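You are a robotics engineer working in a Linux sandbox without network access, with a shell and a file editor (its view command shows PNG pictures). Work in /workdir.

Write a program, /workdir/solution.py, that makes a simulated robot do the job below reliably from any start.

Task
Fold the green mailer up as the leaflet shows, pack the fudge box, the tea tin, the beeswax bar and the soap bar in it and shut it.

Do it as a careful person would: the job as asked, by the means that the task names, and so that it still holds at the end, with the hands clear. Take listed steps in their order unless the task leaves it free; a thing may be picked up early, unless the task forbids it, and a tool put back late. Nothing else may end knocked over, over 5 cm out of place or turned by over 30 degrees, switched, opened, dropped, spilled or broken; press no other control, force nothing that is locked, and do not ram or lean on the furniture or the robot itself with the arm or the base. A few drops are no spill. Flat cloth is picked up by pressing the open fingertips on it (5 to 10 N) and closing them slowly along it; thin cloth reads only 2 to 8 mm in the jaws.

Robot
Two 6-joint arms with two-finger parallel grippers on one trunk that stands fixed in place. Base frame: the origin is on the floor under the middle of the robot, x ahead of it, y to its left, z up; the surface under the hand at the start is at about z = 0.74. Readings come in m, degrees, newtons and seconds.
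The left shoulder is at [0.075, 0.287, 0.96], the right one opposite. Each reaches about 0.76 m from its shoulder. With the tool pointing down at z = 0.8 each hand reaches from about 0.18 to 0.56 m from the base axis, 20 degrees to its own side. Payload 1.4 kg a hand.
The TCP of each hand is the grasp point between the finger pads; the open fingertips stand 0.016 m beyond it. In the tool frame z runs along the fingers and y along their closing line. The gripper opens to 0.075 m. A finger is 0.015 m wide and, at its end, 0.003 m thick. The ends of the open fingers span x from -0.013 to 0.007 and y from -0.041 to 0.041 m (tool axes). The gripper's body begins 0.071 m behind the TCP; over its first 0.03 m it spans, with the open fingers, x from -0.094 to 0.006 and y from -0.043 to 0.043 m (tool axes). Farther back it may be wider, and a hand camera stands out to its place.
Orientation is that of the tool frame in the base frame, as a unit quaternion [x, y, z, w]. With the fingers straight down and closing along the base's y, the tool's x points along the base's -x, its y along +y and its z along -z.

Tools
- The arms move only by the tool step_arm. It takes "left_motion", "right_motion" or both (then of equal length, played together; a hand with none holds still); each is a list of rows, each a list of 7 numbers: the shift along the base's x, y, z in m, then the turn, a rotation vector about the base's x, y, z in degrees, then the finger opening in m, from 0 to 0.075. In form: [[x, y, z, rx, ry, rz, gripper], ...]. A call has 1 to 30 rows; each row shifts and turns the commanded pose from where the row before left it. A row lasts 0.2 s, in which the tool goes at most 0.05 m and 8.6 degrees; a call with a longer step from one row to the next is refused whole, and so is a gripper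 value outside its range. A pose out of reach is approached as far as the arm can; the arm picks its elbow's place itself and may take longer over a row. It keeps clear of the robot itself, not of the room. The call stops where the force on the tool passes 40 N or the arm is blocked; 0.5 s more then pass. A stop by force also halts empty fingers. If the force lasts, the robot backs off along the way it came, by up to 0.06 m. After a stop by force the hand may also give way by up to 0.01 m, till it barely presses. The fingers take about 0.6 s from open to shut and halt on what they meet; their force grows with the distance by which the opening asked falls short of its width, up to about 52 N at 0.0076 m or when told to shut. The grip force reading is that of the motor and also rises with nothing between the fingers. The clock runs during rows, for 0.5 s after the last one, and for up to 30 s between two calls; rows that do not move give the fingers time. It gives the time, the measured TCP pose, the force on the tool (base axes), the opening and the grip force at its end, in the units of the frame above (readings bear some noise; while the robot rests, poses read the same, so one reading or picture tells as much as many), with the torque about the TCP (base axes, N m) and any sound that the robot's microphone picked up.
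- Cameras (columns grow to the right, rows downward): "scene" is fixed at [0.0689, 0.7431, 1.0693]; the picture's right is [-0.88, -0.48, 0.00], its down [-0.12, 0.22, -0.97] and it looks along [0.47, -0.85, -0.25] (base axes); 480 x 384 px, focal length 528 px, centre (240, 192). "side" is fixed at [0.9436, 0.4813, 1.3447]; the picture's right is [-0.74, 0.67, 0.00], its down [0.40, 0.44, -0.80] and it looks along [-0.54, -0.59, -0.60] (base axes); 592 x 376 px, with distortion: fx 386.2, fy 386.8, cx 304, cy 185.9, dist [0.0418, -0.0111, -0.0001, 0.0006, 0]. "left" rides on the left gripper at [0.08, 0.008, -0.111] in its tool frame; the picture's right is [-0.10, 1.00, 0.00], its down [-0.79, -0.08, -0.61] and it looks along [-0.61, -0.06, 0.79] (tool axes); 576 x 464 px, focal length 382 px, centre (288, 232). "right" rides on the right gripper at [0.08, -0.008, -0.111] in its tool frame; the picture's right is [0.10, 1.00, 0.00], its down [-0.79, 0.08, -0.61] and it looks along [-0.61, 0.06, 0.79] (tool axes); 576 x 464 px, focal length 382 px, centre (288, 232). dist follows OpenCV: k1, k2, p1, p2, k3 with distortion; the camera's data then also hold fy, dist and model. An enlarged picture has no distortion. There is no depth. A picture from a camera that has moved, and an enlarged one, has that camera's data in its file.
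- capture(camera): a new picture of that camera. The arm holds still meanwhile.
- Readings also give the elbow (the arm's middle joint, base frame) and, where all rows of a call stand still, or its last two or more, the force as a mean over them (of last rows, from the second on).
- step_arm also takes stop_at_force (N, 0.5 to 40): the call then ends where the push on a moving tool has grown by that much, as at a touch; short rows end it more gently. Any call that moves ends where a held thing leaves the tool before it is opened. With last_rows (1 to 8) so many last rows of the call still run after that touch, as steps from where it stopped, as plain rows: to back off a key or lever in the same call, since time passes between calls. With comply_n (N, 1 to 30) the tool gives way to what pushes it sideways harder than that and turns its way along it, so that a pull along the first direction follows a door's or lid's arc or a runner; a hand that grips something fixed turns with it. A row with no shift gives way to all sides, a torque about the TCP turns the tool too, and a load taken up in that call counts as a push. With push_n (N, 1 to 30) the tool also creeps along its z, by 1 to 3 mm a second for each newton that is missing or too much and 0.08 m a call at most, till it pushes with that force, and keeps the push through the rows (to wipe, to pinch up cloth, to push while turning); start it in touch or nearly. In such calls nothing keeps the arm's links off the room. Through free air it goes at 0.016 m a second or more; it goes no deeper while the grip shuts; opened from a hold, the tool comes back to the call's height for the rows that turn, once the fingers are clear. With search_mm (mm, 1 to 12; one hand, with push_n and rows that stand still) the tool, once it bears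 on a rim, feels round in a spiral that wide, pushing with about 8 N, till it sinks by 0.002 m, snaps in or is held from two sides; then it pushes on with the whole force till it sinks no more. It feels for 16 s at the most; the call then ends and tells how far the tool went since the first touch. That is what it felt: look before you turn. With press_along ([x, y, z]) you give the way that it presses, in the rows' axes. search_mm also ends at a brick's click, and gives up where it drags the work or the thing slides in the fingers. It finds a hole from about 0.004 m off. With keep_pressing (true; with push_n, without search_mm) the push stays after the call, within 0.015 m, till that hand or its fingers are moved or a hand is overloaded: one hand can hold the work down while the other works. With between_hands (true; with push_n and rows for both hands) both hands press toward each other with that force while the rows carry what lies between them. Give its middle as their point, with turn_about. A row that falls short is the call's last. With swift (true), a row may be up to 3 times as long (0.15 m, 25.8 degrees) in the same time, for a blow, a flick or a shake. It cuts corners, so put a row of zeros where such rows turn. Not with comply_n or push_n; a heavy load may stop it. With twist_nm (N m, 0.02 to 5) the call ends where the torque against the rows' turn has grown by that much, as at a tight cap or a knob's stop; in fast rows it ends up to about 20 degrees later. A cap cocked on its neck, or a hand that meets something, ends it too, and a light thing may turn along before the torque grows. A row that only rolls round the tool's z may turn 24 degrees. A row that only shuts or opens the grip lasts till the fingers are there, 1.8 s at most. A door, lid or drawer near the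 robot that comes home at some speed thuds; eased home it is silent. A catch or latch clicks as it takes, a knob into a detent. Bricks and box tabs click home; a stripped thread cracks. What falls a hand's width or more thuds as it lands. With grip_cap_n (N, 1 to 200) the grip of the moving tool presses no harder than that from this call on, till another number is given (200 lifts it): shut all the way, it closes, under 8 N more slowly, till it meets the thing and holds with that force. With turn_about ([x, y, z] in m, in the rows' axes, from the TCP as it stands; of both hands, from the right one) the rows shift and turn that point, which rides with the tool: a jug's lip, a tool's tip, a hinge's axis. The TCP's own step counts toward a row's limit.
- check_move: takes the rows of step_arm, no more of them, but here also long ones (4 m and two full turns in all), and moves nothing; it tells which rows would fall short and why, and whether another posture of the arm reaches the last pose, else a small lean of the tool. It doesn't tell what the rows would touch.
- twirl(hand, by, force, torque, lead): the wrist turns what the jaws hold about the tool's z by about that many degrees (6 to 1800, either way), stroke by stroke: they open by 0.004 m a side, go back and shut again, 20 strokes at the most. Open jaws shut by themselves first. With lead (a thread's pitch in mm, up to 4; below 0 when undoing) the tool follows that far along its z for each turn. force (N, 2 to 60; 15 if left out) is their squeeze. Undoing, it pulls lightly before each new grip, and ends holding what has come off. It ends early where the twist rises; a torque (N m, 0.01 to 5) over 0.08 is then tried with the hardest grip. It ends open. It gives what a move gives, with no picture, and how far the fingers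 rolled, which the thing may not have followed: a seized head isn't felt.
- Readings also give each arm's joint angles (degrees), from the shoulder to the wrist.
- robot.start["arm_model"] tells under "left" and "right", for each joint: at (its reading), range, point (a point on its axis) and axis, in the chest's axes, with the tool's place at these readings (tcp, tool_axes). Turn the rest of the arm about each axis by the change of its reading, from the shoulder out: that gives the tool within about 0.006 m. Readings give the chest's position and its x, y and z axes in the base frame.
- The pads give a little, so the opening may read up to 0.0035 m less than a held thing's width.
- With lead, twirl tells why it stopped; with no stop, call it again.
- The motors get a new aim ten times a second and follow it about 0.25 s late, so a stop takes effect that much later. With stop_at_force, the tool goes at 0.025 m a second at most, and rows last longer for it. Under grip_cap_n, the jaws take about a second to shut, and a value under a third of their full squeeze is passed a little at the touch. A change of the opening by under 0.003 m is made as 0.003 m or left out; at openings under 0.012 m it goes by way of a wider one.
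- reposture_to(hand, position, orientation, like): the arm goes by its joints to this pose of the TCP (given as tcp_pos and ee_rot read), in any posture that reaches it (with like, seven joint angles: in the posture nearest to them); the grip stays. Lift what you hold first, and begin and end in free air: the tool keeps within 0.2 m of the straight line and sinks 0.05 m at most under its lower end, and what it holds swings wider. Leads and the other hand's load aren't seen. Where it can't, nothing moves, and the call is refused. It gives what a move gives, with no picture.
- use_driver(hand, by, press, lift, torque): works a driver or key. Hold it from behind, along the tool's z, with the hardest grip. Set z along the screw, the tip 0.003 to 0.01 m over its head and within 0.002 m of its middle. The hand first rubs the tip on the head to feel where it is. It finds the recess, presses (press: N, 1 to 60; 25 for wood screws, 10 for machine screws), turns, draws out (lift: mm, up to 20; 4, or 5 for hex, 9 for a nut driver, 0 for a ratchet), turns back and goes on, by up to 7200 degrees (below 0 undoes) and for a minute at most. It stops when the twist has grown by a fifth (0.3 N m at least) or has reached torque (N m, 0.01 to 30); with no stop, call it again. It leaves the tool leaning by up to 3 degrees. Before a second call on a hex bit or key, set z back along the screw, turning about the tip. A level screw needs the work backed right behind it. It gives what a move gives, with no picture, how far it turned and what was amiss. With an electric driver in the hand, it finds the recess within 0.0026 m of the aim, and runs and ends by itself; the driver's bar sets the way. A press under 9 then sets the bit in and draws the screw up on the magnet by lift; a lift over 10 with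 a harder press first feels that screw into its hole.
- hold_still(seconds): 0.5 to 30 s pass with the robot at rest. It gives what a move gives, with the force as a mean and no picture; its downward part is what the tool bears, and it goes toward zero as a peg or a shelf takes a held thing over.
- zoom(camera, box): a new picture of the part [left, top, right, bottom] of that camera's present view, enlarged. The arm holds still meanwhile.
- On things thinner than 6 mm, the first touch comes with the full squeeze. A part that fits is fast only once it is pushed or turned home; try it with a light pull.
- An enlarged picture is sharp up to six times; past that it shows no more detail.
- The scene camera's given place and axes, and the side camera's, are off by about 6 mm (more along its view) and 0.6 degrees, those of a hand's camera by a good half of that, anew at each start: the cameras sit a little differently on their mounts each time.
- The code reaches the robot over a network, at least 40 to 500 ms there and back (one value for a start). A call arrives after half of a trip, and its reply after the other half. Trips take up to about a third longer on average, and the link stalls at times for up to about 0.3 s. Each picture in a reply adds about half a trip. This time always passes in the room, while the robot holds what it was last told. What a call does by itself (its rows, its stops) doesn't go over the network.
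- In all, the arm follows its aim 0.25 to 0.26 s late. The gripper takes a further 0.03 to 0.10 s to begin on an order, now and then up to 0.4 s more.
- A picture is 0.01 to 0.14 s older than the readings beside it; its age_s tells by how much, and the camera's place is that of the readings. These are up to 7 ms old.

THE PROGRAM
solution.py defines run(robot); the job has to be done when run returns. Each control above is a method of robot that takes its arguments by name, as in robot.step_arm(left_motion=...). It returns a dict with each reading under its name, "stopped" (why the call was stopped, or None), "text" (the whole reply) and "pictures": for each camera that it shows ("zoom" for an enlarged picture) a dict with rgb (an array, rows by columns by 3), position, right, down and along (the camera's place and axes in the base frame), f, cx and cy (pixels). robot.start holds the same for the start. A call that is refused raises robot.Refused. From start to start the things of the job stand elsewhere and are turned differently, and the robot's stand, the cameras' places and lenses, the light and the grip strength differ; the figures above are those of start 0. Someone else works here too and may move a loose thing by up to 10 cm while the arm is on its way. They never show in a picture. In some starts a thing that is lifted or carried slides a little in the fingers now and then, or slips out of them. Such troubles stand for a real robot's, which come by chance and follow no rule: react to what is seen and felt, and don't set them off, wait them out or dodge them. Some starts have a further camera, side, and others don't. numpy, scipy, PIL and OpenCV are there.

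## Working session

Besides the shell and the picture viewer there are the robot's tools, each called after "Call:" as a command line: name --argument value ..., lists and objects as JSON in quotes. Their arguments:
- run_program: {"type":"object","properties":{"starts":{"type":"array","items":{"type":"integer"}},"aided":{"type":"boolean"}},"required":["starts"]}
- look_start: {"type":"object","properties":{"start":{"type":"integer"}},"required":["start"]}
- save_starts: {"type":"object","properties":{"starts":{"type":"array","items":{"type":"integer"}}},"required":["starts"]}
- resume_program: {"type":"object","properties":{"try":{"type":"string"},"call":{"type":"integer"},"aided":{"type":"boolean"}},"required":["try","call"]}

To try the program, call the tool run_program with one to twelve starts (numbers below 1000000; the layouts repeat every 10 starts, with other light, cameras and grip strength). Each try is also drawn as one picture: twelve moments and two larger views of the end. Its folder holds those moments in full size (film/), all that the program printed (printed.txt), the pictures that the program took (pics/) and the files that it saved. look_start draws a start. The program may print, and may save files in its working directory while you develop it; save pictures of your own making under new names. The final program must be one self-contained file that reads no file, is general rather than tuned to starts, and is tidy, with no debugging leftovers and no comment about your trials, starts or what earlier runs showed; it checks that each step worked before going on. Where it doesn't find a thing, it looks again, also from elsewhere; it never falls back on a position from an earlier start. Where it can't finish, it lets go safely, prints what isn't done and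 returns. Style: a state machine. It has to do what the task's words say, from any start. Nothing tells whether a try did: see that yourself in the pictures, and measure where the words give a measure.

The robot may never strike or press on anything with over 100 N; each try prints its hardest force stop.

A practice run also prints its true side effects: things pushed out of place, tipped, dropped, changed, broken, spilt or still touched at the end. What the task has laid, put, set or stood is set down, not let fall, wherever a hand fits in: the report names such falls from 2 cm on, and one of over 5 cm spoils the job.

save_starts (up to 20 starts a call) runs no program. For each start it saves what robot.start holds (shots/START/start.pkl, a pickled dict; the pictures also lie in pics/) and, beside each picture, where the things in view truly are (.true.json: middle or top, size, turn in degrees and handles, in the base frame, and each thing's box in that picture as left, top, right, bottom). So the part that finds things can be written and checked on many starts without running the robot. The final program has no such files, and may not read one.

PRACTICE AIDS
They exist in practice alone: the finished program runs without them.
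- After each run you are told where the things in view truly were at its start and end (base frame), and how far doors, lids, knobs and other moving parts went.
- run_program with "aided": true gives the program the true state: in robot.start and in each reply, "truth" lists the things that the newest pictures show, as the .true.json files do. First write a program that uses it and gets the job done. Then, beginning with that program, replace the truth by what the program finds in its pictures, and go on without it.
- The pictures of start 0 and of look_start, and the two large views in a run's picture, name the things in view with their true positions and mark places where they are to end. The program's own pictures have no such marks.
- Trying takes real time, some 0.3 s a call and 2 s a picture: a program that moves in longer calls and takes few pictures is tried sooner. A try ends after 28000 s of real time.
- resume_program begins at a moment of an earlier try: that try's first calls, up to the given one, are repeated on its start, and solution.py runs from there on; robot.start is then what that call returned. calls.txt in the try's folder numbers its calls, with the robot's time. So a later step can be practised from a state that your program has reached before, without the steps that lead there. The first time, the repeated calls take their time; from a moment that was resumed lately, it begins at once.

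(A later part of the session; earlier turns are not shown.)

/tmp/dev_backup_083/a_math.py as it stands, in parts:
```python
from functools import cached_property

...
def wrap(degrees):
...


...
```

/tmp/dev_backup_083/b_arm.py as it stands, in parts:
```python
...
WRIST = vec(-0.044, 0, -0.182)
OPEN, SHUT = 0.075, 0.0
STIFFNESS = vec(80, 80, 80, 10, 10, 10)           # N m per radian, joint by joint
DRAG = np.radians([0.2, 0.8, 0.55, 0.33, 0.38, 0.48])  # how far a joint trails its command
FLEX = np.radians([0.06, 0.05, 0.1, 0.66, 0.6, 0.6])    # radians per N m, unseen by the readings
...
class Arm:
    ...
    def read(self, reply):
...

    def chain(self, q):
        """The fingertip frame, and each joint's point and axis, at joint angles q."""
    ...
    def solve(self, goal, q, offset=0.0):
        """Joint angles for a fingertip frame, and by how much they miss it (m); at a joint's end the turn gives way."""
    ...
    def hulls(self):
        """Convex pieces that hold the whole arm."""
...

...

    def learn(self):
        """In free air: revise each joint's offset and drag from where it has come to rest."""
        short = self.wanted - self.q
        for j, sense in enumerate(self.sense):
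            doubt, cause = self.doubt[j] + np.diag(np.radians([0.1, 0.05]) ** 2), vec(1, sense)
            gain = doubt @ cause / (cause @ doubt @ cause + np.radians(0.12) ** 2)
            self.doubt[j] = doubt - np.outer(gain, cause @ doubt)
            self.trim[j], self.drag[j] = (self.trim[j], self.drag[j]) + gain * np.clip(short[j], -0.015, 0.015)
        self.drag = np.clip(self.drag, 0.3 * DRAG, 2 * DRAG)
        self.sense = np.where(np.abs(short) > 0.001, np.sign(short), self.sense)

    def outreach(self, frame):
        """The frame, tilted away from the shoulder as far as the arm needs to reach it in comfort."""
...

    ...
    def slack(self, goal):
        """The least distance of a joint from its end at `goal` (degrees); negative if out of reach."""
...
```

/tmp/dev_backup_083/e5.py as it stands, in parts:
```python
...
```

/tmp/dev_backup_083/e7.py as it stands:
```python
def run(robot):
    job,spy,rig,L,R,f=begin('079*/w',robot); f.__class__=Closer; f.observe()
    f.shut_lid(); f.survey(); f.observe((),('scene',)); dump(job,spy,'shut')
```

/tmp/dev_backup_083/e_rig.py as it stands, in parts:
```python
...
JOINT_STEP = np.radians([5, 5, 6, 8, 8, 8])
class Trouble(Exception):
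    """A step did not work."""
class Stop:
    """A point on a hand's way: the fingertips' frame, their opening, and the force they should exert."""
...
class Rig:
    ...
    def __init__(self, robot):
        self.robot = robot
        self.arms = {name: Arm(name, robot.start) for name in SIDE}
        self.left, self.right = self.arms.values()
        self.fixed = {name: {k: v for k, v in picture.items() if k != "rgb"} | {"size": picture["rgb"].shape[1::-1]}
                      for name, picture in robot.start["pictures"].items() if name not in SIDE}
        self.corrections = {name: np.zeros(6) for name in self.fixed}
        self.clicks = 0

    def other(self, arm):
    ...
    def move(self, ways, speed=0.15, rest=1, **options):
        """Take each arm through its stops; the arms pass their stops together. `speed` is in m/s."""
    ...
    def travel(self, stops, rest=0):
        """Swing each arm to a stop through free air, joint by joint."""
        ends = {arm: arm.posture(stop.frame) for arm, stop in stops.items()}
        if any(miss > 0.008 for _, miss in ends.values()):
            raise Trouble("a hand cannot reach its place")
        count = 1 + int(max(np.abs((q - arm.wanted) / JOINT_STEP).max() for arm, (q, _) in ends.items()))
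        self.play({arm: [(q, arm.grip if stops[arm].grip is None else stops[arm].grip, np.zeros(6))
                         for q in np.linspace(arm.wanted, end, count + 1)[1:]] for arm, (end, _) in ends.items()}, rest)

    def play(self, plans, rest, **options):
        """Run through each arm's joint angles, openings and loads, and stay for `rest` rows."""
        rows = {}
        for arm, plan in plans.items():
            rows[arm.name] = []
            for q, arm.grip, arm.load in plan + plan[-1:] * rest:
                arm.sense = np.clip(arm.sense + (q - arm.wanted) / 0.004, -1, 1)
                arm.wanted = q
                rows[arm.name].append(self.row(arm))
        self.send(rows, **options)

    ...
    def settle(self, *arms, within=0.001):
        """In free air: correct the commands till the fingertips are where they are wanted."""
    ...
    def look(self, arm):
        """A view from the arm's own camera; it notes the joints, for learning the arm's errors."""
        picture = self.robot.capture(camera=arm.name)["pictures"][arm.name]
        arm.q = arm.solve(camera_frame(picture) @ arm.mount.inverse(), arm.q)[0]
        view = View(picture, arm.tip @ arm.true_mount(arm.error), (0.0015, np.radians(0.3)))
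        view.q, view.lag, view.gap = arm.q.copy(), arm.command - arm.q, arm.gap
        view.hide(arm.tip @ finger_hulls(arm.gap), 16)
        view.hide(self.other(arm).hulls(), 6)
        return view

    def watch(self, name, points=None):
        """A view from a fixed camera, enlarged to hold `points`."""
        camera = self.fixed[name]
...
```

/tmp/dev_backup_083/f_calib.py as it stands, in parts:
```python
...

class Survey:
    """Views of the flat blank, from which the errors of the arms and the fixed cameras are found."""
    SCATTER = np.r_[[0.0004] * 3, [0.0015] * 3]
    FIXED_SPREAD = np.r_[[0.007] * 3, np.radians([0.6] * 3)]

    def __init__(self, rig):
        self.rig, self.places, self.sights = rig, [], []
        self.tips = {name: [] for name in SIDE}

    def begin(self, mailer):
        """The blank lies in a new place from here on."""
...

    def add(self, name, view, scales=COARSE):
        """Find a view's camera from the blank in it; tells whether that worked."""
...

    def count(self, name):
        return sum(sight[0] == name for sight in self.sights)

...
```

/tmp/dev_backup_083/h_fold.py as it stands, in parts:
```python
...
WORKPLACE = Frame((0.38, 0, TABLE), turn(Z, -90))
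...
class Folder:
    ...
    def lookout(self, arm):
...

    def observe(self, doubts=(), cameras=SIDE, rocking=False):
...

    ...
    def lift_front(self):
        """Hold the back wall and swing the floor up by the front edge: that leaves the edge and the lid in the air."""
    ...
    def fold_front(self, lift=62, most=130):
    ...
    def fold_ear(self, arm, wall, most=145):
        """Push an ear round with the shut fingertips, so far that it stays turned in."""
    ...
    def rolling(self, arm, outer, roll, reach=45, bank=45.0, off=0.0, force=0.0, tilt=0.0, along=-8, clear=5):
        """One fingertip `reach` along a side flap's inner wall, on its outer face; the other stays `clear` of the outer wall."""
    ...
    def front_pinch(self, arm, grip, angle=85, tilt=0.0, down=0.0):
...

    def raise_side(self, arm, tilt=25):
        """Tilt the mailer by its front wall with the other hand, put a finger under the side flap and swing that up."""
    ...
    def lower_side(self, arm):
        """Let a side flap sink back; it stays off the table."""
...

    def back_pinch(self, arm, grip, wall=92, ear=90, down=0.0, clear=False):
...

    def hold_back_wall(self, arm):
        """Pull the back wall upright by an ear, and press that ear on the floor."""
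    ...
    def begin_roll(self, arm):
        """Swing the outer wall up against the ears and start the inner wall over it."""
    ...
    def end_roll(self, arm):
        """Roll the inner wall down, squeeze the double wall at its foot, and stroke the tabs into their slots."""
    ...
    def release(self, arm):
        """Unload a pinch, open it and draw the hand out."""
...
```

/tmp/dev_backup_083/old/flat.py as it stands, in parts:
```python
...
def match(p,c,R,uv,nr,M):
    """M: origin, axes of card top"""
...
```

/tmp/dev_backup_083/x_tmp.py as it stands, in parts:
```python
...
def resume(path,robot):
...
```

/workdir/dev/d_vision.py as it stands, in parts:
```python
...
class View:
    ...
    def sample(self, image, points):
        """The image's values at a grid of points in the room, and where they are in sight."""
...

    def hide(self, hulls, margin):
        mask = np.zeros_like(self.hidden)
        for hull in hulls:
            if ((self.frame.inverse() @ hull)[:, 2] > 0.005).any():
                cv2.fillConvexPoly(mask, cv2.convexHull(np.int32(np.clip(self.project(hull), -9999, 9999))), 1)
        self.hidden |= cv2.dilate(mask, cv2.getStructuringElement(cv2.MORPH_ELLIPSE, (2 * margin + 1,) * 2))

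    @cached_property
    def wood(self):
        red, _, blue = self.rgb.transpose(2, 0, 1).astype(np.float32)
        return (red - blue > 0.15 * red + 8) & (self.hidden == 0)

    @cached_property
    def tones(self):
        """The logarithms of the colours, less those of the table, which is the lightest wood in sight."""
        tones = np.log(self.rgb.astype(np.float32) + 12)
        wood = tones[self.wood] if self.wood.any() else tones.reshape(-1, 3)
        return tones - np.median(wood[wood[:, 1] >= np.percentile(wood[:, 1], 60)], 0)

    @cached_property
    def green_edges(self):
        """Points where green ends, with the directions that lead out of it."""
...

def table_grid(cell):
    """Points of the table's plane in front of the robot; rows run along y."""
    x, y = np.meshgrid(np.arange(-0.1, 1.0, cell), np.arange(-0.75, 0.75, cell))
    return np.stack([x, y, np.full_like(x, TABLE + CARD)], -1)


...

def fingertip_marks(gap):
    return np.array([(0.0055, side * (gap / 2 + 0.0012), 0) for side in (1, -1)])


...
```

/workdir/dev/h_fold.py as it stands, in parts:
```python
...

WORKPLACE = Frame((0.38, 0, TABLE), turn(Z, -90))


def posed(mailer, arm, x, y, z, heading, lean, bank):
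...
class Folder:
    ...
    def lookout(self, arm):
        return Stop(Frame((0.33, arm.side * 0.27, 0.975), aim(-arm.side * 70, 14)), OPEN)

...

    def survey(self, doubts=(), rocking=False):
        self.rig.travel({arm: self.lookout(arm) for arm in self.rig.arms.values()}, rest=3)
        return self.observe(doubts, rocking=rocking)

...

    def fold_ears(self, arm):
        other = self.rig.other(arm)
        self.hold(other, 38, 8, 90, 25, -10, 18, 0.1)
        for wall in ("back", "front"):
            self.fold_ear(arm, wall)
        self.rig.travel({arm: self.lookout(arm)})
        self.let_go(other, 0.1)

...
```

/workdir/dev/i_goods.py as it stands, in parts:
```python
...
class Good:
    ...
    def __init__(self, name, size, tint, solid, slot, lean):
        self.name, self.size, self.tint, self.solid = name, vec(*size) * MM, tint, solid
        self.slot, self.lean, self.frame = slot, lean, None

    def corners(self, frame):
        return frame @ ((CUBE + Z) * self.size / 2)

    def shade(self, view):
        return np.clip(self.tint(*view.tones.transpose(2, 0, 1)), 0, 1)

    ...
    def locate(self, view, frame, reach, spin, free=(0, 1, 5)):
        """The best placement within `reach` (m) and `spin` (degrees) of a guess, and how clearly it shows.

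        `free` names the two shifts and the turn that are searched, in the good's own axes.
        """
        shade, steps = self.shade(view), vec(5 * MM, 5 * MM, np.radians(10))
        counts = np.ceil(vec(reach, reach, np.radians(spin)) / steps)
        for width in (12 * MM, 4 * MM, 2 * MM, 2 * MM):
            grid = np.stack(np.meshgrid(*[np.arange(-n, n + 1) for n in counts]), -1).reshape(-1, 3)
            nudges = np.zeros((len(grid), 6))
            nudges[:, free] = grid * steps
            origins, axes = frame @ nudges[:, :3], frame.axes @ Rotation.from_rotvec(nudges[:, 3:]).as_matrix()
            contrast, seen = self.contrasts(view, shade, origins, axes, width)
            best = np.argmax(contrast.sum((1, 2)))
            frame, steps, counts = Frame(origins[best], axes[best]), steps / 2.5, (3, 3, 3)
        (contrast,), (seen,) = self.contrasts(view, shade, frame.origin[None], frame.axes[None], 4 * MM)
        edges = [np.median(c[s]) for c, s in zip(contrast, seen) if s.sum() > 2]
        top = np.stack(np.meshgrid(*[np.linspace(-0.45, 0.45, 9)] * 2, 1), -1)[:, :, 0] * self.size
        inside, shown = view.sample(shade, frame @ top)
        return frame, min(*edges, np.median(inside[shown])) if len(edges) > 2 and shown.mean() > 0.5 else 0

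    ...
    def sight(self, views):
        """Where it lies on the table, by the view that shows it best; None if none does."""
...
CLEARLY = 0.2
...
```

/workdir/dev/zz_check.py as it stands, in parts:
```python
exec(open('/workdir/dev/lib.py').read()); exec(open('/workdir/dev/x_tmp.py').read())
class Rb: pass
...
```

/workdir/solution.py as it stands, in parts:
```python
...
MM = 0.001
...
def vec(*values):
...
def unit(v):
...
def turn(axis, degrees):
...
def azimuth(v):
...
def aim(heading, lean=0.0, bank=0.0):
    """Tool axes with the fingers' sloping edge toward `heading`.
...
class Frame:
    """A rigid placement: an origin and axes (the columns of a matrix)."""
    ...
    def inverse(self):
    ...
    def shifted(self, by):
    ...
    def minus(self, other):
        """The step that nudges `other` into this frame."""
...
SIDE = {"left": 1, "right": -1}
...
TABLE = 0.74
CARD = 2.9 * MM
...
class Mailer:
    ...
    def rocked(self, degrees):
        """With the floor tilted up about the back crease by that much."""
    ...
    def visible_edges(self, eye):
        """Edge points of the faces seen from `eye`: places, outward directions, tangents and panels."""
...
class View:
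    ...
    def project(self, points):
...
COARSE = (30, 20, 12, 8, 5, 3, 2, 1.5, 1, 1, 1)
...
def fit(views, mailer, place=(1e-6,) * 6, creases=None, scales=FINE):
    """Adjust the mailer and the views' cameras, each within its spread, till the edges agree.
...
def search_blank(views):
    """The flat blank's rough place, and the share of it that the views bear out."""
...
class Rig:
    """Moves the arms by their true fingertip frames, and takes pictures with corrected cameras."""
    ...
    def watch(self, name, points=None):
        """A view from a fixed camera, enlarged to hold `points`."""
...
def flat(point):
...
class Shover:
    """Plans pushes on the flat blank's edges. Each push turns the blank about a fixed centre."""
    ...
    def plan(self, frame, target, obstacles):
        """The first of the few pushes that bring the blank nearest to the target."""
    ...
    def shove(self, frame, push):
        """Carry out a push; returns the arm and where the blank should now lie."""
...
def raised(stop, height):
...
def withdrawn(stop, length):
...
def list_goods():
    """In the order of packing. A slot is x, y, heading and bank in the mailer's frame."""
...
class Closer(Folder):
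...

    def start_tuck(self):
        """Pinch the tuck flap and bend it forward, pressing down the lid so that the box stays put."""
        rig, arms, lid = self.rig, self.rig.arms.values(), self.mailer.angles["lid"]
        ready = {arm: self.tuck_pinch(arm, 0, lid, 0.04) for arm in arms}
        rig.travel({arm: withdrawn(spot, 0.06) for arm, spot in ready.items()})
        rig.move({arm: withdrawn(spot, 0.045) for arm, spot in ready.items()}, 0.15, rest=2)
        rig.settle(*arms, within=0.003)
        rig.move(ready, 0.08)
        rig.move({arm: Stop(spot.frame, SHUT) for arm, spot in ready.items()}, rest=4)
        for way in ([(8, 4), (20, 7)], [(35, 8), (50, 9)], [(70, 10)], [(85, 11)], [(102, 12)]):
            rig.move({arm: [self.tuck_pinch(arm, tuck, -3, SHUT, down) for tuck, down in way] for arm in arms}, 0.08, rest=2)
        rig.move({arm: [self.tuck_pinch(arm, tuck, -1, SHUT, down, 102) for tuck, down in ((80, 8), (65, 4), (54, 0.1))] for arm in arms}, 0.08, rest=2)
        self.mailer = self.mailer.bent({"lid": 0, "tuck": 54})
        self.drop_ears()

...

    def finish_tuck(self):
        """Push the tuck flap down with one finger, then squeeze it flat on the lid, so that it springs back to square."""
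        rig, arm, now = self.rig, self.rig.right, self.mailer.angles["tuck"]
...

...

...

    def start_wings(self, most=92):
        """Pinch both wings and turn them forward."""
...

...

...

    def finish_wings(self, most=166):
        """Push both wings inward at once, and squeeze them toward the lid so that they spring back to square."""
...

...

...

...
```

```bash
cd /workdir/runs; grep -h "^def test" -A6 050*/solution.py 051*/solution.py 052*/solution.py | cut -c1-200 | grep -v "^def run\|job,spy"; cd /workdir/dev; python3 - <<'E'
s=open('i_goods.py').read()
s=s.replace('''        return np.clip(self.tint(*view.tones.transpose(2, 0, 1)), 0, 1)''','''        shade = np.clip(self.tint(*view.tones.transpose(2, 0, 1)), 0, 1)
        return cv2.morphologyEx(cv2.GaussianBlur(shade, (0, 0), 0.7), cv2.MORPH_CLOSE, np.ones((5, 5)))''')
s=s.replace("frame.axes[None], 4 * MM)","frame.axes[None], 6 * MM)")
s=s.replace('''    def shade(self''','''    def shade(self''')
open('i_goods.py','w').write(s)

s=open('d_vision.py').read()
s=s.replace('''    @cached_property
    def tones(self):
        """The logarithms of the colours, less those of the table, which is the lightest wood in sight."""
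        tones = np.log(self.rgb.astype(np.float32) + 12)
        wood = tones[self.wood] if self.wood.any() else tones.reshape(-1, 3)
        return tones - np.median(wood[wood[:, 1] >= np.percentile(wood[:, 1], 60)], 0)
''','''    def lightest_wood(self):
        colours = self.rgb[self.wood | ~self.wood.any()]
        return np.median(colours[colours[:, 1] >= np.percentile(colours[:, 1], 30)], 0).astype(np.float32)

    @cached_property
    def tones(self):
        """The logarithms of the colours, less those of the table."""
        return np.log((self.rgb + np.float32(12)) / (self.table_colour + 12))
''')
s=s.replace('''def fingertip_marks''','''def bare_table(views):
    """Which cells of the table's grid show nothing but the table."""
    grid, votes = table_grid(CELL), 0
    for view in views:
        tones, seen = view.sample(cv2.GaussianBlur(view.tones, (0, 0), 2), grid)
        plain = (np.abs(tones[..., 1] + 0.05) < 0.3) & (np.ptp(tones, axis=-1) < 0.22)
        votes = votes + np.where(plain, 1, -1) * seen / np.linalg.norm(grid - view.frame.origin, axis=-1) ** 4
    return cv2.medianBlur(np.uint8(votes > 0), 3) > 0


def fingertip_marks''')
s=s.replace('''def table_grid(cell):''','''CELL = 0.005


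def table_grid(cell):''')
open('d_vision.py','w').write(s)

s=open('e_rig.py').read()
s=s.replace("        self.clicks = 0\n","        self.clicks, self.table_colours = 0, {}\n")
s=s.replace('''        view.hide(self.other(arm).hulls(), 6)
        return view''','''        view.hide(self.other(arm).hulls(), 6)
        if arm.name not in self.table_colours:
            self.table_colours[arm.name] = view.lightest_wood()
        view.table_colour = self.table_colours[arm.name]
        return view''')
old=s[s.index("        count = 1 + int(max(np.abs((q - arm.wanted)"):s.index("    def play(")]
s=s.replace(old,'''        count = 1 + int(max(np.abs((q - arm.wanted) / JOINT_STEP).max() for arm, (q, _) in ends.items()))
        self.play({arm: [(q, arm.grip if stops[arm].grip is None else stops[arm].grip, np.zeros(6))
                         for q in arm.sweep(end, count)] for arm, (end, _) in ends.items()}, rest)

''')
open('e_rig.py','w').write(s)

s=open('b_arm.py').read()
s=s.replace('''    def learn(self):''','''    def sweep(self, end, count):
        """Joint angles on the way to `end`, lifted where the fingertips would sag."""
        way = np.linspace(self.wanted, end, count + 1)
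        tips = [self.chain(q)[0] for q in way]
        heights = np.linspace(tips[0].origin[2], tips[-1].origin[2], count + 1)
        return [self.solve(tip.shifted((height - tip.origin[2]) * Z), q)[0] if height > tip.origin[2] + 0.001 else q
                for q, tip, height in zip(way, tips, heights)][1:]

    def learn(self):''')
s+='''
    def comfort(self, goal):
        """The slack at `goal`, or less if the hand comes near the trunk."""
        parts = goal @ np.array([self.mount.origin, WRIST, (-0.08, 0.04, -0.09), (-0.08, -0.04, -0.09)])
        room = np.hypot(*np.maximum(parts[:, ::2] - TRUNK, 0).T).min() - 0.04
        return min(self.slack(goal), room / 0.003)
'''
s=s.replace("OPEN, SHUT = 0.075, 0.0\n","OPEN, SHUT = 0.075, 0.0\nTRUNK = vec(0.162, 0.85)                          # the x and z of the trunk's upper front edge\n")
open('b_arm.py','w').write(s)
E
cat > k_pack.py <<'E'


# ---------------------------------------------------------------- handling the goods

GOODS_GRIP = 10
GRIP_DEPTH = 0.009
# Where the left hand looks over the table from: x, y, heading and lean.
SCAN = [(0.31, 0.2, 0, 10), (0.42, 0.33, 0, 14), (0.33, 0.42, 65, 0), (0.31, 0.36, 0, -12), (0.33, 0.27, -70, 6)]


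class Packer:
    """The hands' work on the goods."""

    def __init__(self, rig):
        self.rig, self.goods, self.scans = rig, list_goods(), 0
        self.bare = self.holding = None

    def scan(self, goods):
        """Look over the whole table, each time from a little elsewhere, for goods and for bare places."""
        rig, arms, views = self.rig, self.rig.arms.values(), []
        shift, self.scans = (0, 1, -1)[self.scans % 3], self.scans + 1
        for x, y, heading, lean in SCAN:
            rig.travel({arm: Stop(Frame((x, arm.side * (y + 0.02 * shift), HIGH), aim(arm.side * (heading + 15 * shift), lean)), SHUT)
                        for arm in arms}, rest=3)
            views += [rig.look(arm) for arm in arms]
        self.bare = bare_table(views)
        for good in goods:
            good.frame = good.sight(views)
        for good in self.goods:
            if good.frame and not good.packed:
                self.bare |= self.distances(good.frame) < np.linalg.norm(good.size) / 2 + 0.012

    @staticmethod
    def distances(frame):
        return np.linalg.norm((table_grid(CELL) - frame.origin)[..., :2], axis=-1)

    def room(self, good):
        """For each cell of the table's grid, how far it is from anything but the table and this good."""
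        free = self.bare.copy()
        for other in self.goods:
            if other is not good and other.frame:
                free &= self.distances(other.frame) > 0.045
        return cv2.distanceTransform(np.uint8(free), cv2.DIST_L2, 5) * CELL

    def arm_for(self, good):
        return self.rig.left if good.frame.origin[1] > 0 else self.rig.right

    def best_grip(self, good, packing):
        """The good's frame (of its two ways round), the lean and the bank that suit the arm best; None if none does."""
        arm, options = self.arm_for(good), []
        for frame in (good.frame, good.frame @ Frame(axes=turn(Z, 180))):
            for lean in [good.lean] if packing else range(-10, 45, 9):
                for bank in (0,) if packing else (0, -8, 8):
                    tip = frame @ good.hold(lean, bank)
                    comfort = min(arm.comfort(tip), arm.comfort(tip.shifted(0.05 * Z)), 8)
                    if comfort > 3:
                        options.append((comfort - 0.03 * abs(lean - 15) - 0.3 * abs(bank), frame, lean, bank))
        return max(options, key=lambda option: option[0])[1:] if options else None

    def is_parked(self, good):
        """Whether it lies clear of the folding, and so that it can be taken for packing."""
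        return abs(good.frame.origin[1]) > 0.375 and self.best_grip(good, True) is not None

    def parking_place(self, good, lean):
        arm, grid, room = self.arm_for(good), table_grid(CELL), self.room(good)
        aside = grid[..., 1] * arm.side
        merit = np.minimum(room, 0.075) - 0.15 * np.hypot(grid[..., 0] - 0.36, 2 * (aside - 0.44))
        usable = (room > 0.045) & (aside > 0.385)
        for point in grid[usable][np.argsort(-merit[usable])][:600:10]:
            for heading in (0, 20, -20):
                frame = Frame(vec(*point[:2], TABLE), turn(Z, azimuth(point - arm.points[0]) + arm.side * heading))
                if min(arm.comfort(frame @ good.hold(slant)) for slant in (lean, good.lean)) > 8:
                    return frame
        raise Trouble(f"there is no free place for the {good.name}")

    def look_again(self, arm, good):
        """Find a good in the picture of a hand that is over it; tells whether it lies about where it was."""
        view, before = self.rig.look(arm), good.frame
        frame, clarity = good.locate(view, before, 0.02, 30)
        good.frame = frame if clarity > CLEARLY else good.sight([view])
        if good.frame is None:
            raise Trouble(f"the {good.name} is not where it was")
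        step = good.frame.minus(before)
        return np.linalg.norm(step[:3]) < 0.015 and abs(step[5]) < 0.25

    def pick(self, good, packing):
        """Take a good off the table; tells whether that could be done from where it lies now."""
        rig, arm, opening = self.rig, self.arm_for(good), min(good.size[1] + 0.022, OPEN)
        good.frame, lean, bank = self.best_grip(good, packing)
        spot = Stop(good.frame @ good.hold(lean, bank), OPEN)
        rig.travel({arm: raised(spot, 0.08)})
        rig.move({arm: raised(spot, 0.04)}, 0.15, rest=3)
        if not self.look_again(arm, good):
            rig.move({arm: raised(spot, 0.08)}, rest=0)
            return False
        spot = Stop(good.frame @ good.hold(lean, bank), opening)
        rig.move({arm: raised(spot, 0.018)}, 0.1, rest=2)
        rig.settle(arm, within=0.0015)
        rig.move({arm: spot}, 0.06)
        if arm.tip.origin[2] > spot.frame.origin[2] + 0.005:
            raise Trouble(f"a finger has landed on the {good.name}")
        rig.move({arm: Stop(spot.frame, SHUT)}, rest=6, grip_cap_n=GOODS_GRIP)
        self.holding = good, arm, good.hold(lean)
        self.check_grip()
        rig.move({arm: raised(Stop(spot.frame), 0.03)}, 0.08)
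        self.check_grip()
        return True

    def check_grip(self):
        good, arm, _ = self.holding
        if abs(arm.gap - good.size[1]) > 0.006:
            raise Trouble(f"the {good.name} is not in the fingers")

    def check_hold(self):
        """See how the good sits in the fingers; returns how far it has slid (m)."""
        good, arm, hold = self.holding
        view = self.rig.look(arm)
        frame, clarity = good.locate(view, arm.tip @ hold.inverse(), 0.012, 20, (0, 2, 4))
        return frame.inverse() @ arm.tip, clarity

    def put(self, frame):
        good, arm, hold = self.holding
        rig, spot = self.rig, Stop(frame @ hold)
        rig.move({arm: raised(spot, 0.024)}, 0.12, rest=2)
        rig.settle(arm, within=0.0015)
        self.check_grip()
        rig.move({arm: [spot, Stop(spot.frame, None, -1.5 * Z)]}, 0.06, rest=2)
        free = Stop(spot.frame, good.size[1] + 0.007)
        rig.move({arm: free}, rest=4)
        good.frame, self.holding = frame, None
        rig.move({arm: [withdrawn(free, 0.016), raised(withdrawn(free, 0.016), 0.07)]}, 0.12, rest=0, grip_cap_n=200)

    def park(self, good):
        """Move a good out of the way."""
        place = self.parking_place(good, self.best_grip(good, False)[1])
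        if self.pick(good, False):
            _, arm, hold = self.holding
            self.rig.travel({arm: raised(Stop(place @ hold), 0.035)})
            self.put(place)

    def draw_in(self, good):
        """Slide a good that cannot be gripped where it lies toward the arm's easy reach, with the fingertips on its top."""
        rig, arm, room, grid = self.rig, self.arm_for(good), self.room(good), table_grid(CELL)

        def on_top(point, height=0.0, force=(0, 0, 0)):
            frame = Frame(vec(*point[:2], TABLE + good.size[2] + height), aim(azimuth(good.frame.origin - arm.points[0])))
            frame = arm.outreach(frame)
            return Stop(frame @ Frame((-0.006 * (frame.axes[2, 0] < -0.1), 0, 0)), SHUT, force)

        rig.travel({arm: on_top(good.frame.origin, 0.08)}, rest=3)
        if self.look_again(arm, good):
            start, reach = good.frame.origin, np.linalg.norm((grid - arm.points[0])[..., :2], axis=-1)
            merit = (np.minimum(room, 0.06) - 0.25 * self.distances(good.frame) - np.maximum(reach - 0.46, 0)
                     - np.maximum(0.36 - grid[..., 0], 0) - (self.distances(good.frame) < 0.03))
            end = grid.reshape(-1, 3)[np.argmax(merit)]
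            rig.move({arm: on_top(start, 0.01)}, 0.1, rest=2)
            rig.settle(arm, within=0.003)
            press = 2 * unit((end - start) * (X + Y)) - 6 * Z
            rig.move({arm: [on_top(start, 0, -6 * Z)] + [on_top(point, 0, press) for point in np.linspace(start, end, 5)]}, 0.06)
            rig.move({arm: [on_top(end), on_top(end, 0.08)]}, 0.1, rest=3)
            good.frame = good.frame.shifted((end - start) * (X + Y))
            self.look_again(arm, good)

    def slot(self, mailer, good):
        x, y, heading, bank = good.slot
        lift = CARD + good.size[1] / 2 * np.sin(np.radians(abs(bank)))
        return mailer.frame @ Frame((x * MM, y * MM, lift), turn(Z, 90 + heading) @ turn(X, bank))

    def pack(self, good, mailer):
        """Carry a good over the side wall and lay it in its slot."""
        if self.pick(good, True):
            rig, (_, arm, hold), slot = self.rig, self.holding, self.slot(mailer.rocked(0), good)
            beside = Stop(Frame(mailer.frame @ vec(-arm.side * 0.2, -0.02, 0.04), slot.axes) @ hold)
            rig.travel({arm: beside}, rest=2)
            self.check_hold()
            rig.move({arm: [raised(beside, 0.045), raised(Stop(slot @ hold), 0.08)]}, 0.12, rest=0)
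            self.put(slot)
            good.packed = True
E
python3 - <<'E'
s=open('/workdir/dev/i_goods.py').read()
s=s.replace("self.slot, self.lean, self.frame = slot, lean, None\n","self.slot, self.lean, self.frame, self.packed = slot, lean, None, False\n")
s=s.replace('''    def corners(self, frame):''','''    def hold(self, lean, bank=0):
        """Where the fingertips are when they hold it, in its own frame."""
        return Frame((0, 0, self.size[2] - GRIP_DEPTH), aim(0, lean, bank))

    def corners(self, frame):''')
open('/workdir/dev/i_goods.py','w').write(s)
E
```

```text
def test(f,ck=lambda n:0):
    rig=f.rig; L,R=rig.left,rig.right
    f.lift_front(); f.fold_front()
    f.survey(('front','back'),rocking=True); ck('f')
    f.raise_front(); ck('g')
    f.raise_back()
    f.survey(('front','back','lid','left front ear','right front ear','left back ear','right back ear')); ck('b')
--
def test(f,ck=lambda n:0):
    rig=f.rig; L,R=rig.left,rig.right
    f.mailer=Mailer(Frame((.387,-.031,TABLE),turn(Z,-89)),{'front':69,'back':23})
    f.observe(('front','back'),rocking=True); ck('f')
    f.raise_front(); ck('g')
    f.raise_back()
    f.survey(('front','back','lid','left front ear','right front ear','left back ear','right back ear')); ck('b')
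--
def test(f,ck=lambda n:0):
    rig=f.rig; L,R=rig.left,rig.right
    f.drop_ears()
    f.survey(('front','back'),rocking=True); ck('g')
    f.raise_back()
    f.survey(('front','back','lid','left front ear','right front ear','left back ear','right back ear')); ck('b')
```

```bash
cd /workdir/dev; python3 - <<'E'
s=open('h_fold.py').read()
s=s.replace('''WORKPLACE = Frame((0.38, 0, TABLE), turn(Z, -90))
''','''WORKPLACE = Frame((0.38, 0, TABLE), turn(Z, -90))
HIGH = 0.975
''').replace("Frame((0.33, arm.side * 0.27, 0.975)","Frame((0.33, arm.side * 0.27, HIGH)")
s+='''
    def roll_side(self, arm):
        """Raise a side's outer wall, roll its inner wall in and lock it; tells whether both tabs clicked."""
        rig, other = self.rig, self.rig.other(arm)
        if self.mailer.angles[other.name + " inner"] > 60:
            self.raise_side(arm)
            rig.move({arm: self.rolling(arm, 90, 42, 38, 45, 3, 1.4), other: self.front_pinch(other, SHUT, 89, down=10)}, 0.08)
        else:
            if self.mailer.angles[arm.name + " outer"] < 25:
                self.raise_side(arm)
                self.lower_side(arm)
                self.release(other)
                self.survey((arm.name + " outer", "front", "back"))
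            self.hold_back_wall(other)
            outer = self.mailer.angles[arm.name + " outer"] - 3
            rig.travel({arm: raised(self.rolling(arm, outer, 0, 85, off=15), 0.03)})
            rig.move({arm: [self.rolling(arm, outer, 0, 80, off=15), self.rolling(arm, outer, 0, 38, off=13)]}, 0.1, rest=2)
            self.begin_roll(arm)
            rig.move({other: self.back_pinch(other, SHUT, 88, down=5, clear=True)}, 0.08)
        locked = self.end_roll(arm)
        self.release(other)
        return locked
'''
open('h_fold.py','w').write(s)
s=open('f_calib.py').read()
s=s.replace('''class Survey:''','''# How the left hand looks at the blank: heading, lean, bank, height, and the x and y of the aim from the blank's middle.
SURVEY_POSES = [(-45, -10, 0, 0.18, 0, 0), (-90, 0, 15, 0.12, -0.04, 0.08), (-125, 10, -15, 0.08, 0, -0.04),
                (-70, 25, -10, 0.1, 0.05, 0), (-10, 15, 20, 0.08, -0.04, -0.06), (30, 0, -15, 0.1, 0.02, 0.08),
                (0, -15, 0, 0.07, -0.05, 0.1), (-60, 0, -25, 0.07, 0.06, 0.1)]


class Survey:''')
s=s.replace('''    def count(self, name):''','''    def stand(self, arm, heading, lean, bank, height, x, y):
        """A pose from which the hand's camera sees the blank; None if the arm cannot get there."""
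        axes = aim(arm.side * heading, lean, arm.side * bank)
        sight, eye = axes @ vec(-0.36, 0, 0.93), axes @ arm.mount.origin
        frame = Frame(self.places[-1].origin + vec(x, arm.side * y, 0) + sight * (height + eye[2]) / sight[2] - eye, axes)
        for _ in range(12):
            if arm.comfort(frame) > 3 and frame.origin[0] < 0.56:
                return Stop(frame, OPEN)
            frame = frame.shifted(0.015 * unit((vec(0.3, arm.side * 0.15, 0) - frame.origin) * (X + Y)))
        return None

    def tour(self, poses):
        """Look at the blank from several poses with each hand, learning after each look."""
        rig = self.rig
        aside = {arm: Stop(Frame((0.3, arm.side * 0.36, HIGH), aim(0, 5)), OPEN) for arm in rig.arms.values()}
        rig.travel(aside)
        for arm in rig.arms.values():
            for pose in poses:
                stop = self.stand(arm, *pose)
                if stop:
                    rig.move({arm: stop}, 0.2, rest=2)
                    rig.settle(arm, within=0.002)
                    self.add(arm.name, rig.look(arm))
                    self.solve()
            rig.move({arm: aside[arm]}, 0.2, rest=0)

    def count(self, name):''')
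open('f_calib.py','w').write(s)
s=open('a_math.py').read()
s=s.replace("from functools import","from collections import Counter\nfrom functools import")
open('a_math.py','w').write(s)
E
cat > l_job.py <<'E'


# ---------------------------------------------------------------- the job

EARS = [f"{hand} {wall} ear" for hand in ("right", "left") for wall in ("back", "front")]
PATIENCE = {"clear_table": 24, "place_blank": 16, "fold_ears": 8, "roll_sides": 8, "pack": 16}


class Job:
    """The state machine. A state looks whether its aim is met and names the next one; if not, it works and stays."""

    def __init__(self, robot):
        rig = self.rig = Rig(robot)
        self.survey, self.shover, self.packer, self.folder = Survey(rig), Shover(rig), Packer(rig), Closer(rig, None)
        self.state, self.visits, self.shaken, self.locked = "wake", Counter(), False, set()

    @property
    def angles(self):
        return self.folder.mailer.angles

    def run(self):
        while self.state != "done" and self.visits[self.state] < PATIENCE.get(self.state, 5):
            self.visits[self.state] += 1
            self.step()
        if self.state != "done":
            print(f"Not done: gave up at '{self.state.replace('_', ' ')}'; that step and all later ones remain.")

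    def step(self):
        try:
            if self.shaken:
                self.recover()
            self.state = getattr(self, self.state)()
        except (Trouble, self.rig.robot.Refused) as trouble:
            print(f"{self.state.replace('_', ' ')}: {trouble}")
            self.shaken = True

    def recover(self):
        raise SystemError("recover")

    def look_at_blank(self, shift=0):
        """Find the flat blank in the scene camera's and both hands' pictures."""
        rig, arms = self.rig, self.rig.arms.values()
        self.folder.stand_back()
        views = {"scene": rig.watch("scene")} | {arm.name: rig.look(arm) for arm in arms}
        for name, view in views.items():
            if not self.survey.count(name):
                view.spread = np.repeat([0.02, 0.06] if name in SIDE else [0.01, 0.012], 3)
        rough, _ = search_blank(views.values())
        self.folder.mailer, shares, _ = fit(list(views.values()), rough, (0.03, 0.03, 1e-6, 1e-6, 1e-6, 0.2), scales=(45,) + COARSE)
        if max(shares) < 0.4:
            raise Trouble("the flat mailer is not in sight")
        return views

    def wake(self):
        self.folder.stand_back()
        for arm in self.rig.arms.values():
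            self.rig.resume(arm)
        return "calibrate"

    def calibrate(self):
        if min(map(self.survey.count, SIDE)) >= 4:
            return "find_goods"
        views = self.look_at_blank()
        self.survey.begin(self.folder.mailer)
        for name, view in views.items():
            self.survey.add(name, view)
        self.survey.solve()
        self.survey.tour(SURVEY_POSES[:5])
        self.folder.mailer = self.survey.solve()
        return "calibrate"

    def find_goods(self):
        missing = [good for good in self.packer.goods if not good.frame]
        if not missing:
            return "clear_table"
        self.packer.scan(missing)
        return "find_goods"

    def clear_table(self):
        packer = self.packer
        missing = [good for good in packer.goods if not good.frame]
        if missing:
            packer.scan(missing)
            return "clear_table"
        astray = [good for good in packer.goods if not packer.is_parked(good)]
        if not astray:
            return "place_blank"
        good = min(astray, key=lambda good: good.frame.origin[0])
        if packer.best_grip(good, False):
            packer.park(good)
        else:
            packer.draw_in(good)
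        return "clear_table"

    def place_blank(self):
        self.look_at_blank()
        frame = self.folder.mailer.frame
        miss = frame.minus(WORKPLACE.shifted(0.008 * X))
        if np.linalg.norm(miss[:2]) < 0.015 and abs(miss[5]) < 0.06:
            return "recalibrate"
        obstacles = [flat(good.frame.origin) for good in self.packer.goods]
        self.shover.shove(frame, self.shover.plan(frame, WORKPLACE.shifted(0.008 * X), obstacles))
        return "place_blank"

    def recalibrate(self):
        self.survey.begin(self.folder.mailer)
        self.survey.add("scene", self.rig.watch("scene", self.folder.mailer.corners()))
        self.survey.tour(SURVEY_POSES[4:])
        self.folder.mailer = self.survey.solve()
        return "start_front"

    def start_front(self):
        if self.angles["front"] > 50:
            return "raise_front"
        self.folder.lift_front()
        self.folder.fold_front()
        self.folder.survey(("front", "back"), rocking=True)
        return "start_front"

    def raise_front(self):
        if self.angles["front"] > 80:
            return "raise_back"
        self.folder.raise_front()
        self.folder.survey(("front", "back"), rocking=True)
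        return "raise_front"

    def raise_back(self):
        if self.angles["back"] > 68:
            return "fold_ears"
        self.folder.raise_back()
        self.folder.survey(("back",))
        return "raise_back"

    def fold_ears(self):
        open_ears = [name for name in EARS if self.angles[name] < 68]
        if not open_ears:
            return "roll_sides"
        hand = open_ears[0].split()[0]
        self.folder.fold_ears(self.rig.arms[hand], [name.split()[1] for name in open_ears if hand in name])
        self.folder.survey([name for name in EARS if hand in name])
        return "fold_ears"

    def roll_sides(self):
        loose = [hand for hand in ("right", "left") if hand not in self.locked]
        if not loose:
            return "pack"
        if self.folder.roll_side(self.rig.arms[loose[0]]):
            self.locked.add(loose[0])
        self.folder.survey()
        return "roll_sides"

    def pack(self):
        packer = self.packer
        waiting = [good for good in packer.goods if not good.packed]
        if not waiting:
            return "start_tuck"
        good = waiting[0]
        if not good.frame:
            packer.scan([good])
        elif packer.best_grip(good, True):
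            packer.pack(good, self.folder.mailer)
            self.folder.survey()
        elif packer.best_grip(good, False):
            packer.park(good)
        else:
            packer.draw_in(good)
        return "pack"

    def start_tuck(self):
        if self.angles["tuck"] > 40:
            return "finish_tuck"
        self.folder.start_tuck()
        self.folder.survey(("tuck",), cameras=(*SIDE, "scene"))
        return "start_tuck"

    def finish_tuck(self):
        if self.angles["tuck"] > 80:
            return "start_wings"
        self.folder.finish_tuck()
        self.folder.survey(("tuck",), cameras=(*SIDE, "scene"))
        return "finish_tuck"

    def start_wings(self):
        if min(self.angles[hand + " wing"] for hand in SIDE) > 35:
            return "finish_wings"
        self.folder.start_wings()
        self.folder.survey(("left wing", "right wing"))
        return "start_wings"

    def finish_wings(self):
        if min(self.angles[hand + " wing"] for hand in SIDE) > 80:
            return "shut_lid"
        self.folder.finish_wings()
        self.folder.survey(("left wing", "right wing"))
        return "finish_wings"

    def shut_lid(self):
        if self.angles["lid"] > 86:
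            return "done"
        self.folder.shut_lid()
        self.folder.survey(("lid",), cameras=(*SIDE, "scene"))
        return "shut_lid"


def run(robot):
    Job(robot).run()
E
python3 - <<'E'
s=open('/workdir/dev/h_fold.py').read()
s=s.replace('''    def survey(self, doubts=(), rocking=False):
        self.rig.travel({arm: self.lookout(arm) for arm in self.rig.arms.values()}, rest=3)
        return self.observe(doubts, rocking=rocking)''','''    def stand_back(self):
        self.rig.travel({arm: self.lookout(arm) for arm in self.rig.arms.values()}, rest=3)

    def survey(self, doubts=(), cameras=SIDE, rocking=False):
        self.stand_back()
        return self.observe(doubts, cameras, rocking)''')
s=s.replace('''    def fold_ears(self, arm):''','''    def fold_ears(self, arm, walls):''').replace('''        for wall in ("back", "front"):
            self.fold_ear(arm, wall)''','''        for wall in walls:
            self.fold_ear(arm, wall)''')
open('/workdir/dev/h_fold.py','w').write(s)
E
mkdir -p old; mv x_tmp.py e2.py e4.py e5.py e6.py e7.py e8.py old/; sed -i "s#; exec(open('/workdir/dev/x_tmp.py').read())##" zz_check.py
cat > z_dev.py <<'E'


# ---------------------------------------------------------------- development aids
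import pickle, os, time, traceback, io, glob
np.set_printoptions(precision=1, suppress=True, linewidth=200)
LOG = open('log.txt', 'w')
def P(*a): _print(*[np.round(x, 2) if isinstance(x, float) else x for x in a], file=LOG, flush=True)
import builtins; _print = builtins.print
def print(*a): P('!!', *a)
SPY=[None]
class Spy:
    job = None
    def __init__(s, robot, n=0): s.robot, s.n, s.start, s.Refused, s.last, s.T = robot, n, robot.start, robot.Refused, robot.start, {}; s.note(robot.start); SPY[0]=s
    def note(s, r):
        for t in r.get('truth') or (): s.T[t['name']] = t
    def __getattr__(s, name):
        def call(**k):
            s.n += 1; r = getattr(s.robot, name)(**k); s.last = r; s.note(r)
            extra = [l for l in r['text'].split('\n') if not l.startswith(('left_', 'right_', 'time_s', 'chest', 'truth')) and 'joints allow' not in l]
            if extra and name not in ('zoom', 'capture') and extra!=['stopped: None']: P('   [%d]' % s.n, ' | '.join(extra)[:300])
            return r
        return call
def short(k): return k.replace('right ','R').replace('left ','L').replace('front ear','fE').replace('back ear','bE')
def true_mailer(spy):
    return spy.T['green mailer'], {n[13:].replace('lid wing', 'wing').replace('wall top', 'top').replace(' wall', '').replace(' flap', ''): t['now'] for n, t in spy.T.items() if 'now' in t}
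def now_angles(spy): return {n[13:].replace('lid wing', 'wing').replace('wall top', 'top').replace(' wall', '').replace(' flap', ''): t['now'] for t in spy.last.get('truth') or () for n in [t['name']] if 'now' in t}
def T(spy, tag=''):
    if 'green mailer' in spy.T:
        m = spy.T['green mailer']; P('  [%d]' % spy.n, tag, '|', *[round(c*1000) for c in m['centre']], m['yaw'], f"t{m['tilt']}" if m['tilt'] else '', ' '.join(f"{short(k)}={v:.0f}" for k, v in now_angles(spy).items() if abs(v) > 1.5))
    else: P('  [%d]' % spy.n, tag)
def overlay(view, mailer, name):
    im = view.rgb.copy(); im[view.hidden > 0] = im[view.hidden > 0] * 0.8 + 30
    for x, y in view.project(mailer.visible_edges(view.frame.origin)[0]):
        if abs(x) < 2000 and abs(y) < 2000: cv2.circle(im, (int(x), int(y)), 0, (255, 0, 255), -1)
    cv2.imwrite(name + '.png', im[..., ::-1])
class _Pk(pickle.Pickler):
    def persistent_id(s, o):
        if isinstance(o, type) and globals().get(o.__name__) is o and o.__module__ == Frame.__module__: return o.__name__
        if isinstance(o, Spy) or type(o).__name__ == 'function' and o.__name__ == '<lambda>': return 'SPY'
    def reducer_override(s, o):
        if type(o).__module__ == Frame.__module__ and globals().get(type(o).__name__) is type(o): return object.__new__, (type(o),), {k:v for k,v in o.__dict__.items() if k not in ('tones','wood','green_edges')}
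        return NotImplemented
class _Un(pickle.Unpickler):
    def persistent_load(s, n): return globals()[n]
def dump(o, name): _Pk(open(name + '.pkl', 'wb')).dump(o)
def load(path): return _Un(open(glob.glob('/workdir/runs/' + path + '.pkl')[0], 'rb')).load()
def state(arm, M=None):
    t, g = arm.tip, arm.goal
    if M is not None: t, g = M.inverse() @ t, M.inverse() @ g
    return f'{arm.name[0]} {t.origin * 1000} m{np.round(t.minus(g)[:3] * 1000).astype(int)} r{np.degrees(np.linalg.norm(t.minus(g)[3:])):.0f} g{arm.gap * 1000:.1f}'
def wrapped(cls, name):
    def deco(f):
        old = getattr(cls, name); setattr(cls, name, lambda *a, **k: f(old, *a, **k))
    return deco
import sys
def where():
    f = sys._getframe(3); return f'{f.f_code.co_name}'
@wrapped(Rig, 'move')
def _(old, rig, ways, *a, **k):
    old(rig, ways, *a, **k); spy = rig.robot; m = spy.job.folder.mailer
    if m: M = m.rocked(0).frame; T(spy, '.' + where() + ' ' + ' ; '.join(state(a, M) + (f" P{np.round(M.axes.T@a.push).astype(int)}" if a.load.any() else '') for a in ways))
@wrapped(Rig, 'travel')
def _(old, rig, ways, *a, **k):
    old(rig, ways, *a, **k); T(rig.robot, '.' + where() + ' travel ' + ''.join(a.name[0] for a in ways))
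_refit = refit
def refit(views, mailer, *a, **k):
    t0 = time.process_time(); m, sh = _refit(views, mailer, *a, **k); spy = SPY[0]; A = now_angles(spy)
    tm = spy.T.get('green mailer'); err = '' if not tm else f"err {np.round(m.frame.origin[:2]*1000-vec(*tm['centre'][:2])*1000).astype(int)} {wrap(m.frame.yaw-tm['yaw']):.0f}"
    P(' see', *np.round(m.frame.origin[:2]*1000).astype(int), f'{m.frame.yaw:.0f} t{np.degrees(np.arccos(m.frame.axes[2,2])):.0f} {err} sh {sh:.2f}', ' '.join(f"{short(k)}={v:.0f}" + (f"({A[k]:.0f})" if k in A and abs(A[k]-v) > 3 else '') for k, v in m.angles.items() if abs(v) > 4 or abs(A.get(k, 0)) > 9))
    dump((views, mailer, a, k, A), f'v_{spy.n}')
    for i, v in enumerate(views): overlay(v, m, f'o_{spy.n}_{i}')
    return m, sh
def good_err(g, f):
    t = SPY[0].T.get(g.name)
    if f is None: return f'{g.name[:4]} none'
    return f"{g.name[:4]} {np.round(f.origin[:2]*1000).astype(int)} {f.yaw:.0f}" + (f" e{np.round((f.origin[:2]-t['centre'][:2])*1000).astype(int)} {(f.yaw-t['yaw']+90)%180-90:.0f}" if t else '')
_bare = bare_table
def bare_table(views): dump((views, SPY[0].T), f'scan_{SPY[0].n}'); return _bare(views)
@wrapped(Packer, 'scan')
def _(old, p, goods): old(p, goods); P(' scan', *[good_err(g, g.frame) + ';' for g in goods])
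@wrapped(Good, 'locate')
def _(old, g, view, frame, reach, spin, free=(0, 1, 5)):
    f, c = old(g, view, frame, reach, spin, free)
    if spin < 90 and SPY[0]:
        d = (frame.inverse() @ f).minus(Frame()); P(' loc', good_err(g, f), f'c{c:.2f} d{d[:3]*1000}{np.degrees(d[3:])}'); dump((view, frame, reach, spin, free, g.name), f'g_{SPY[0].n}')
    return f, c
@wrapped(Packer, 'put')
def _(old, p, frame):
    g = p.holding[0]; old(p, frame); t = SPY[0].T.get(g.name); P(' put', good_err(g, frame), t and f"t{t['tilt']}")
@wrapped(Survey, 'add')
def _(old, s, name, view, *a):
    f0 = view.frame; ok = old(s, name, view, *a); s.__dict__.setdefault('note', []).append(name[0] + (f'{np.linalg.norm((view.frame@Frame((0,0,.2))).minus(f0@Frame((0,0,.2)))[:3])*1000:.0f}' if ok else '-')); return ok
@wrapped(Survey, 'tour')
def _(old, s, poses): old(s, poses); P(' tour', *s.note); s.note = []
@wrapped(Job, 'look_at_blank')
def _(old, j, *a):
    v = old(j, *a); f = j.folder.mailer.frame; T(SPY[0], f'blank {np.round(f.origin[:2]*1000).astype(int)} {f.yaw:.0f}'); return v
@wrapped(Job, 'step')
def _(old, j):
    spy = j.rig.robot
    if getattr(j, 'lastn', -1) != spy.n or True: dump((j, spy.T), f'c_{spy.n}')
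    if j.state in STOP: j.state = 'done'; return
    P(f"== {j.state} @{spy.n} t={spy.last.get('time_s',0):.0f}"); old(j)
    if j.state == 'done' and spy.T: 
        m = spy.T['green mailer']; M = Frame(m['centre'], turn(Z, m['yaw'])); P('END', *[f"{n[:4]} {np.round((M.inverse()@t['centre'])*1000).astype(int)} t{t['tilt']};" for n, t in spy.T.items() if 'mailer' not in n and 'centre' in t], {short(k): round(v) for k, v in true_mailer(spy)[1].items()})
STOP = (); RESUME = None
def run(robot):
    try:
        if RESUME:
            job, TT = load(RESUME[0] + '/c_%d' % RESUME[1]); spy = job.rig.robot = Spy(robot, RESUME[1]); spy.T = TT | spy.T
            for g, h in zip(job.packer.goods, list_goods()): g.tint, g.slot, g.lean = h.tint, h.slot, h.lean
            job.visits[job.state] -= 1
            if 'patch' in globals(): patch(job)
        else: spy = Spy(robot); job = Job(spy)
        spy.job = job; job.run()
    except Exception: P('CRASH', " < ".join(l.strip().split(', line ')[-1] for l in traceback.format_exc().split("\n") if l.strip().startswith("File"))[-300:]); P(traceback.format_exc().split("\n")[-2][:200])
E
cat > build.sh <<'E'
# usage: build.sh "STOP=('x',); RESUME=('083_start0',12)" [extra file]
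cd /workdir/dev; { cat [a-y]_*.py z_dev.py $2; echo "$1"; } > ../solution.py; python3 -m py_compile ../solution.py
E
cat > ../lg <<'E'
#!/bin/sh
# brief log of a run: lg [pattern] [width]
for d in $(ls -d /workdir/runs/${1:-$(ls /workdir/runs | tail -1 | cut -c1-3)}*); do echo "# $(basename $d)"; grep -v '^  \[[0-9]*\] \.' $d/log.txt | sed 's/  */ /g' | cut -c1-${2:-200}; done
E
cat > ../lv <<'E'
#!/bin/sh
# full log between two calls: lv pattern from to [width]
d=$(ls -d /workdir/runs/$1* | tail -1); awk -v a=$2 -v b=$3 '{ if (match($0,/[\[@][0-9]+[\] ]/) && RSTART<22 && $0 !~ /^ (loc|put|scan|see)/) n=substr($0,RSTART+1,RLENGTH-2)+0; if (n>=a && n<=b) print }' $d/log.txt | sed 's/  */ /g; s/\[ /[/g' | cut -c1-${4:-220}
E
chmod +x ../lg ../lv; sh build.sh "STOP=('recalibrate',)"
```

```text
(no output)
```

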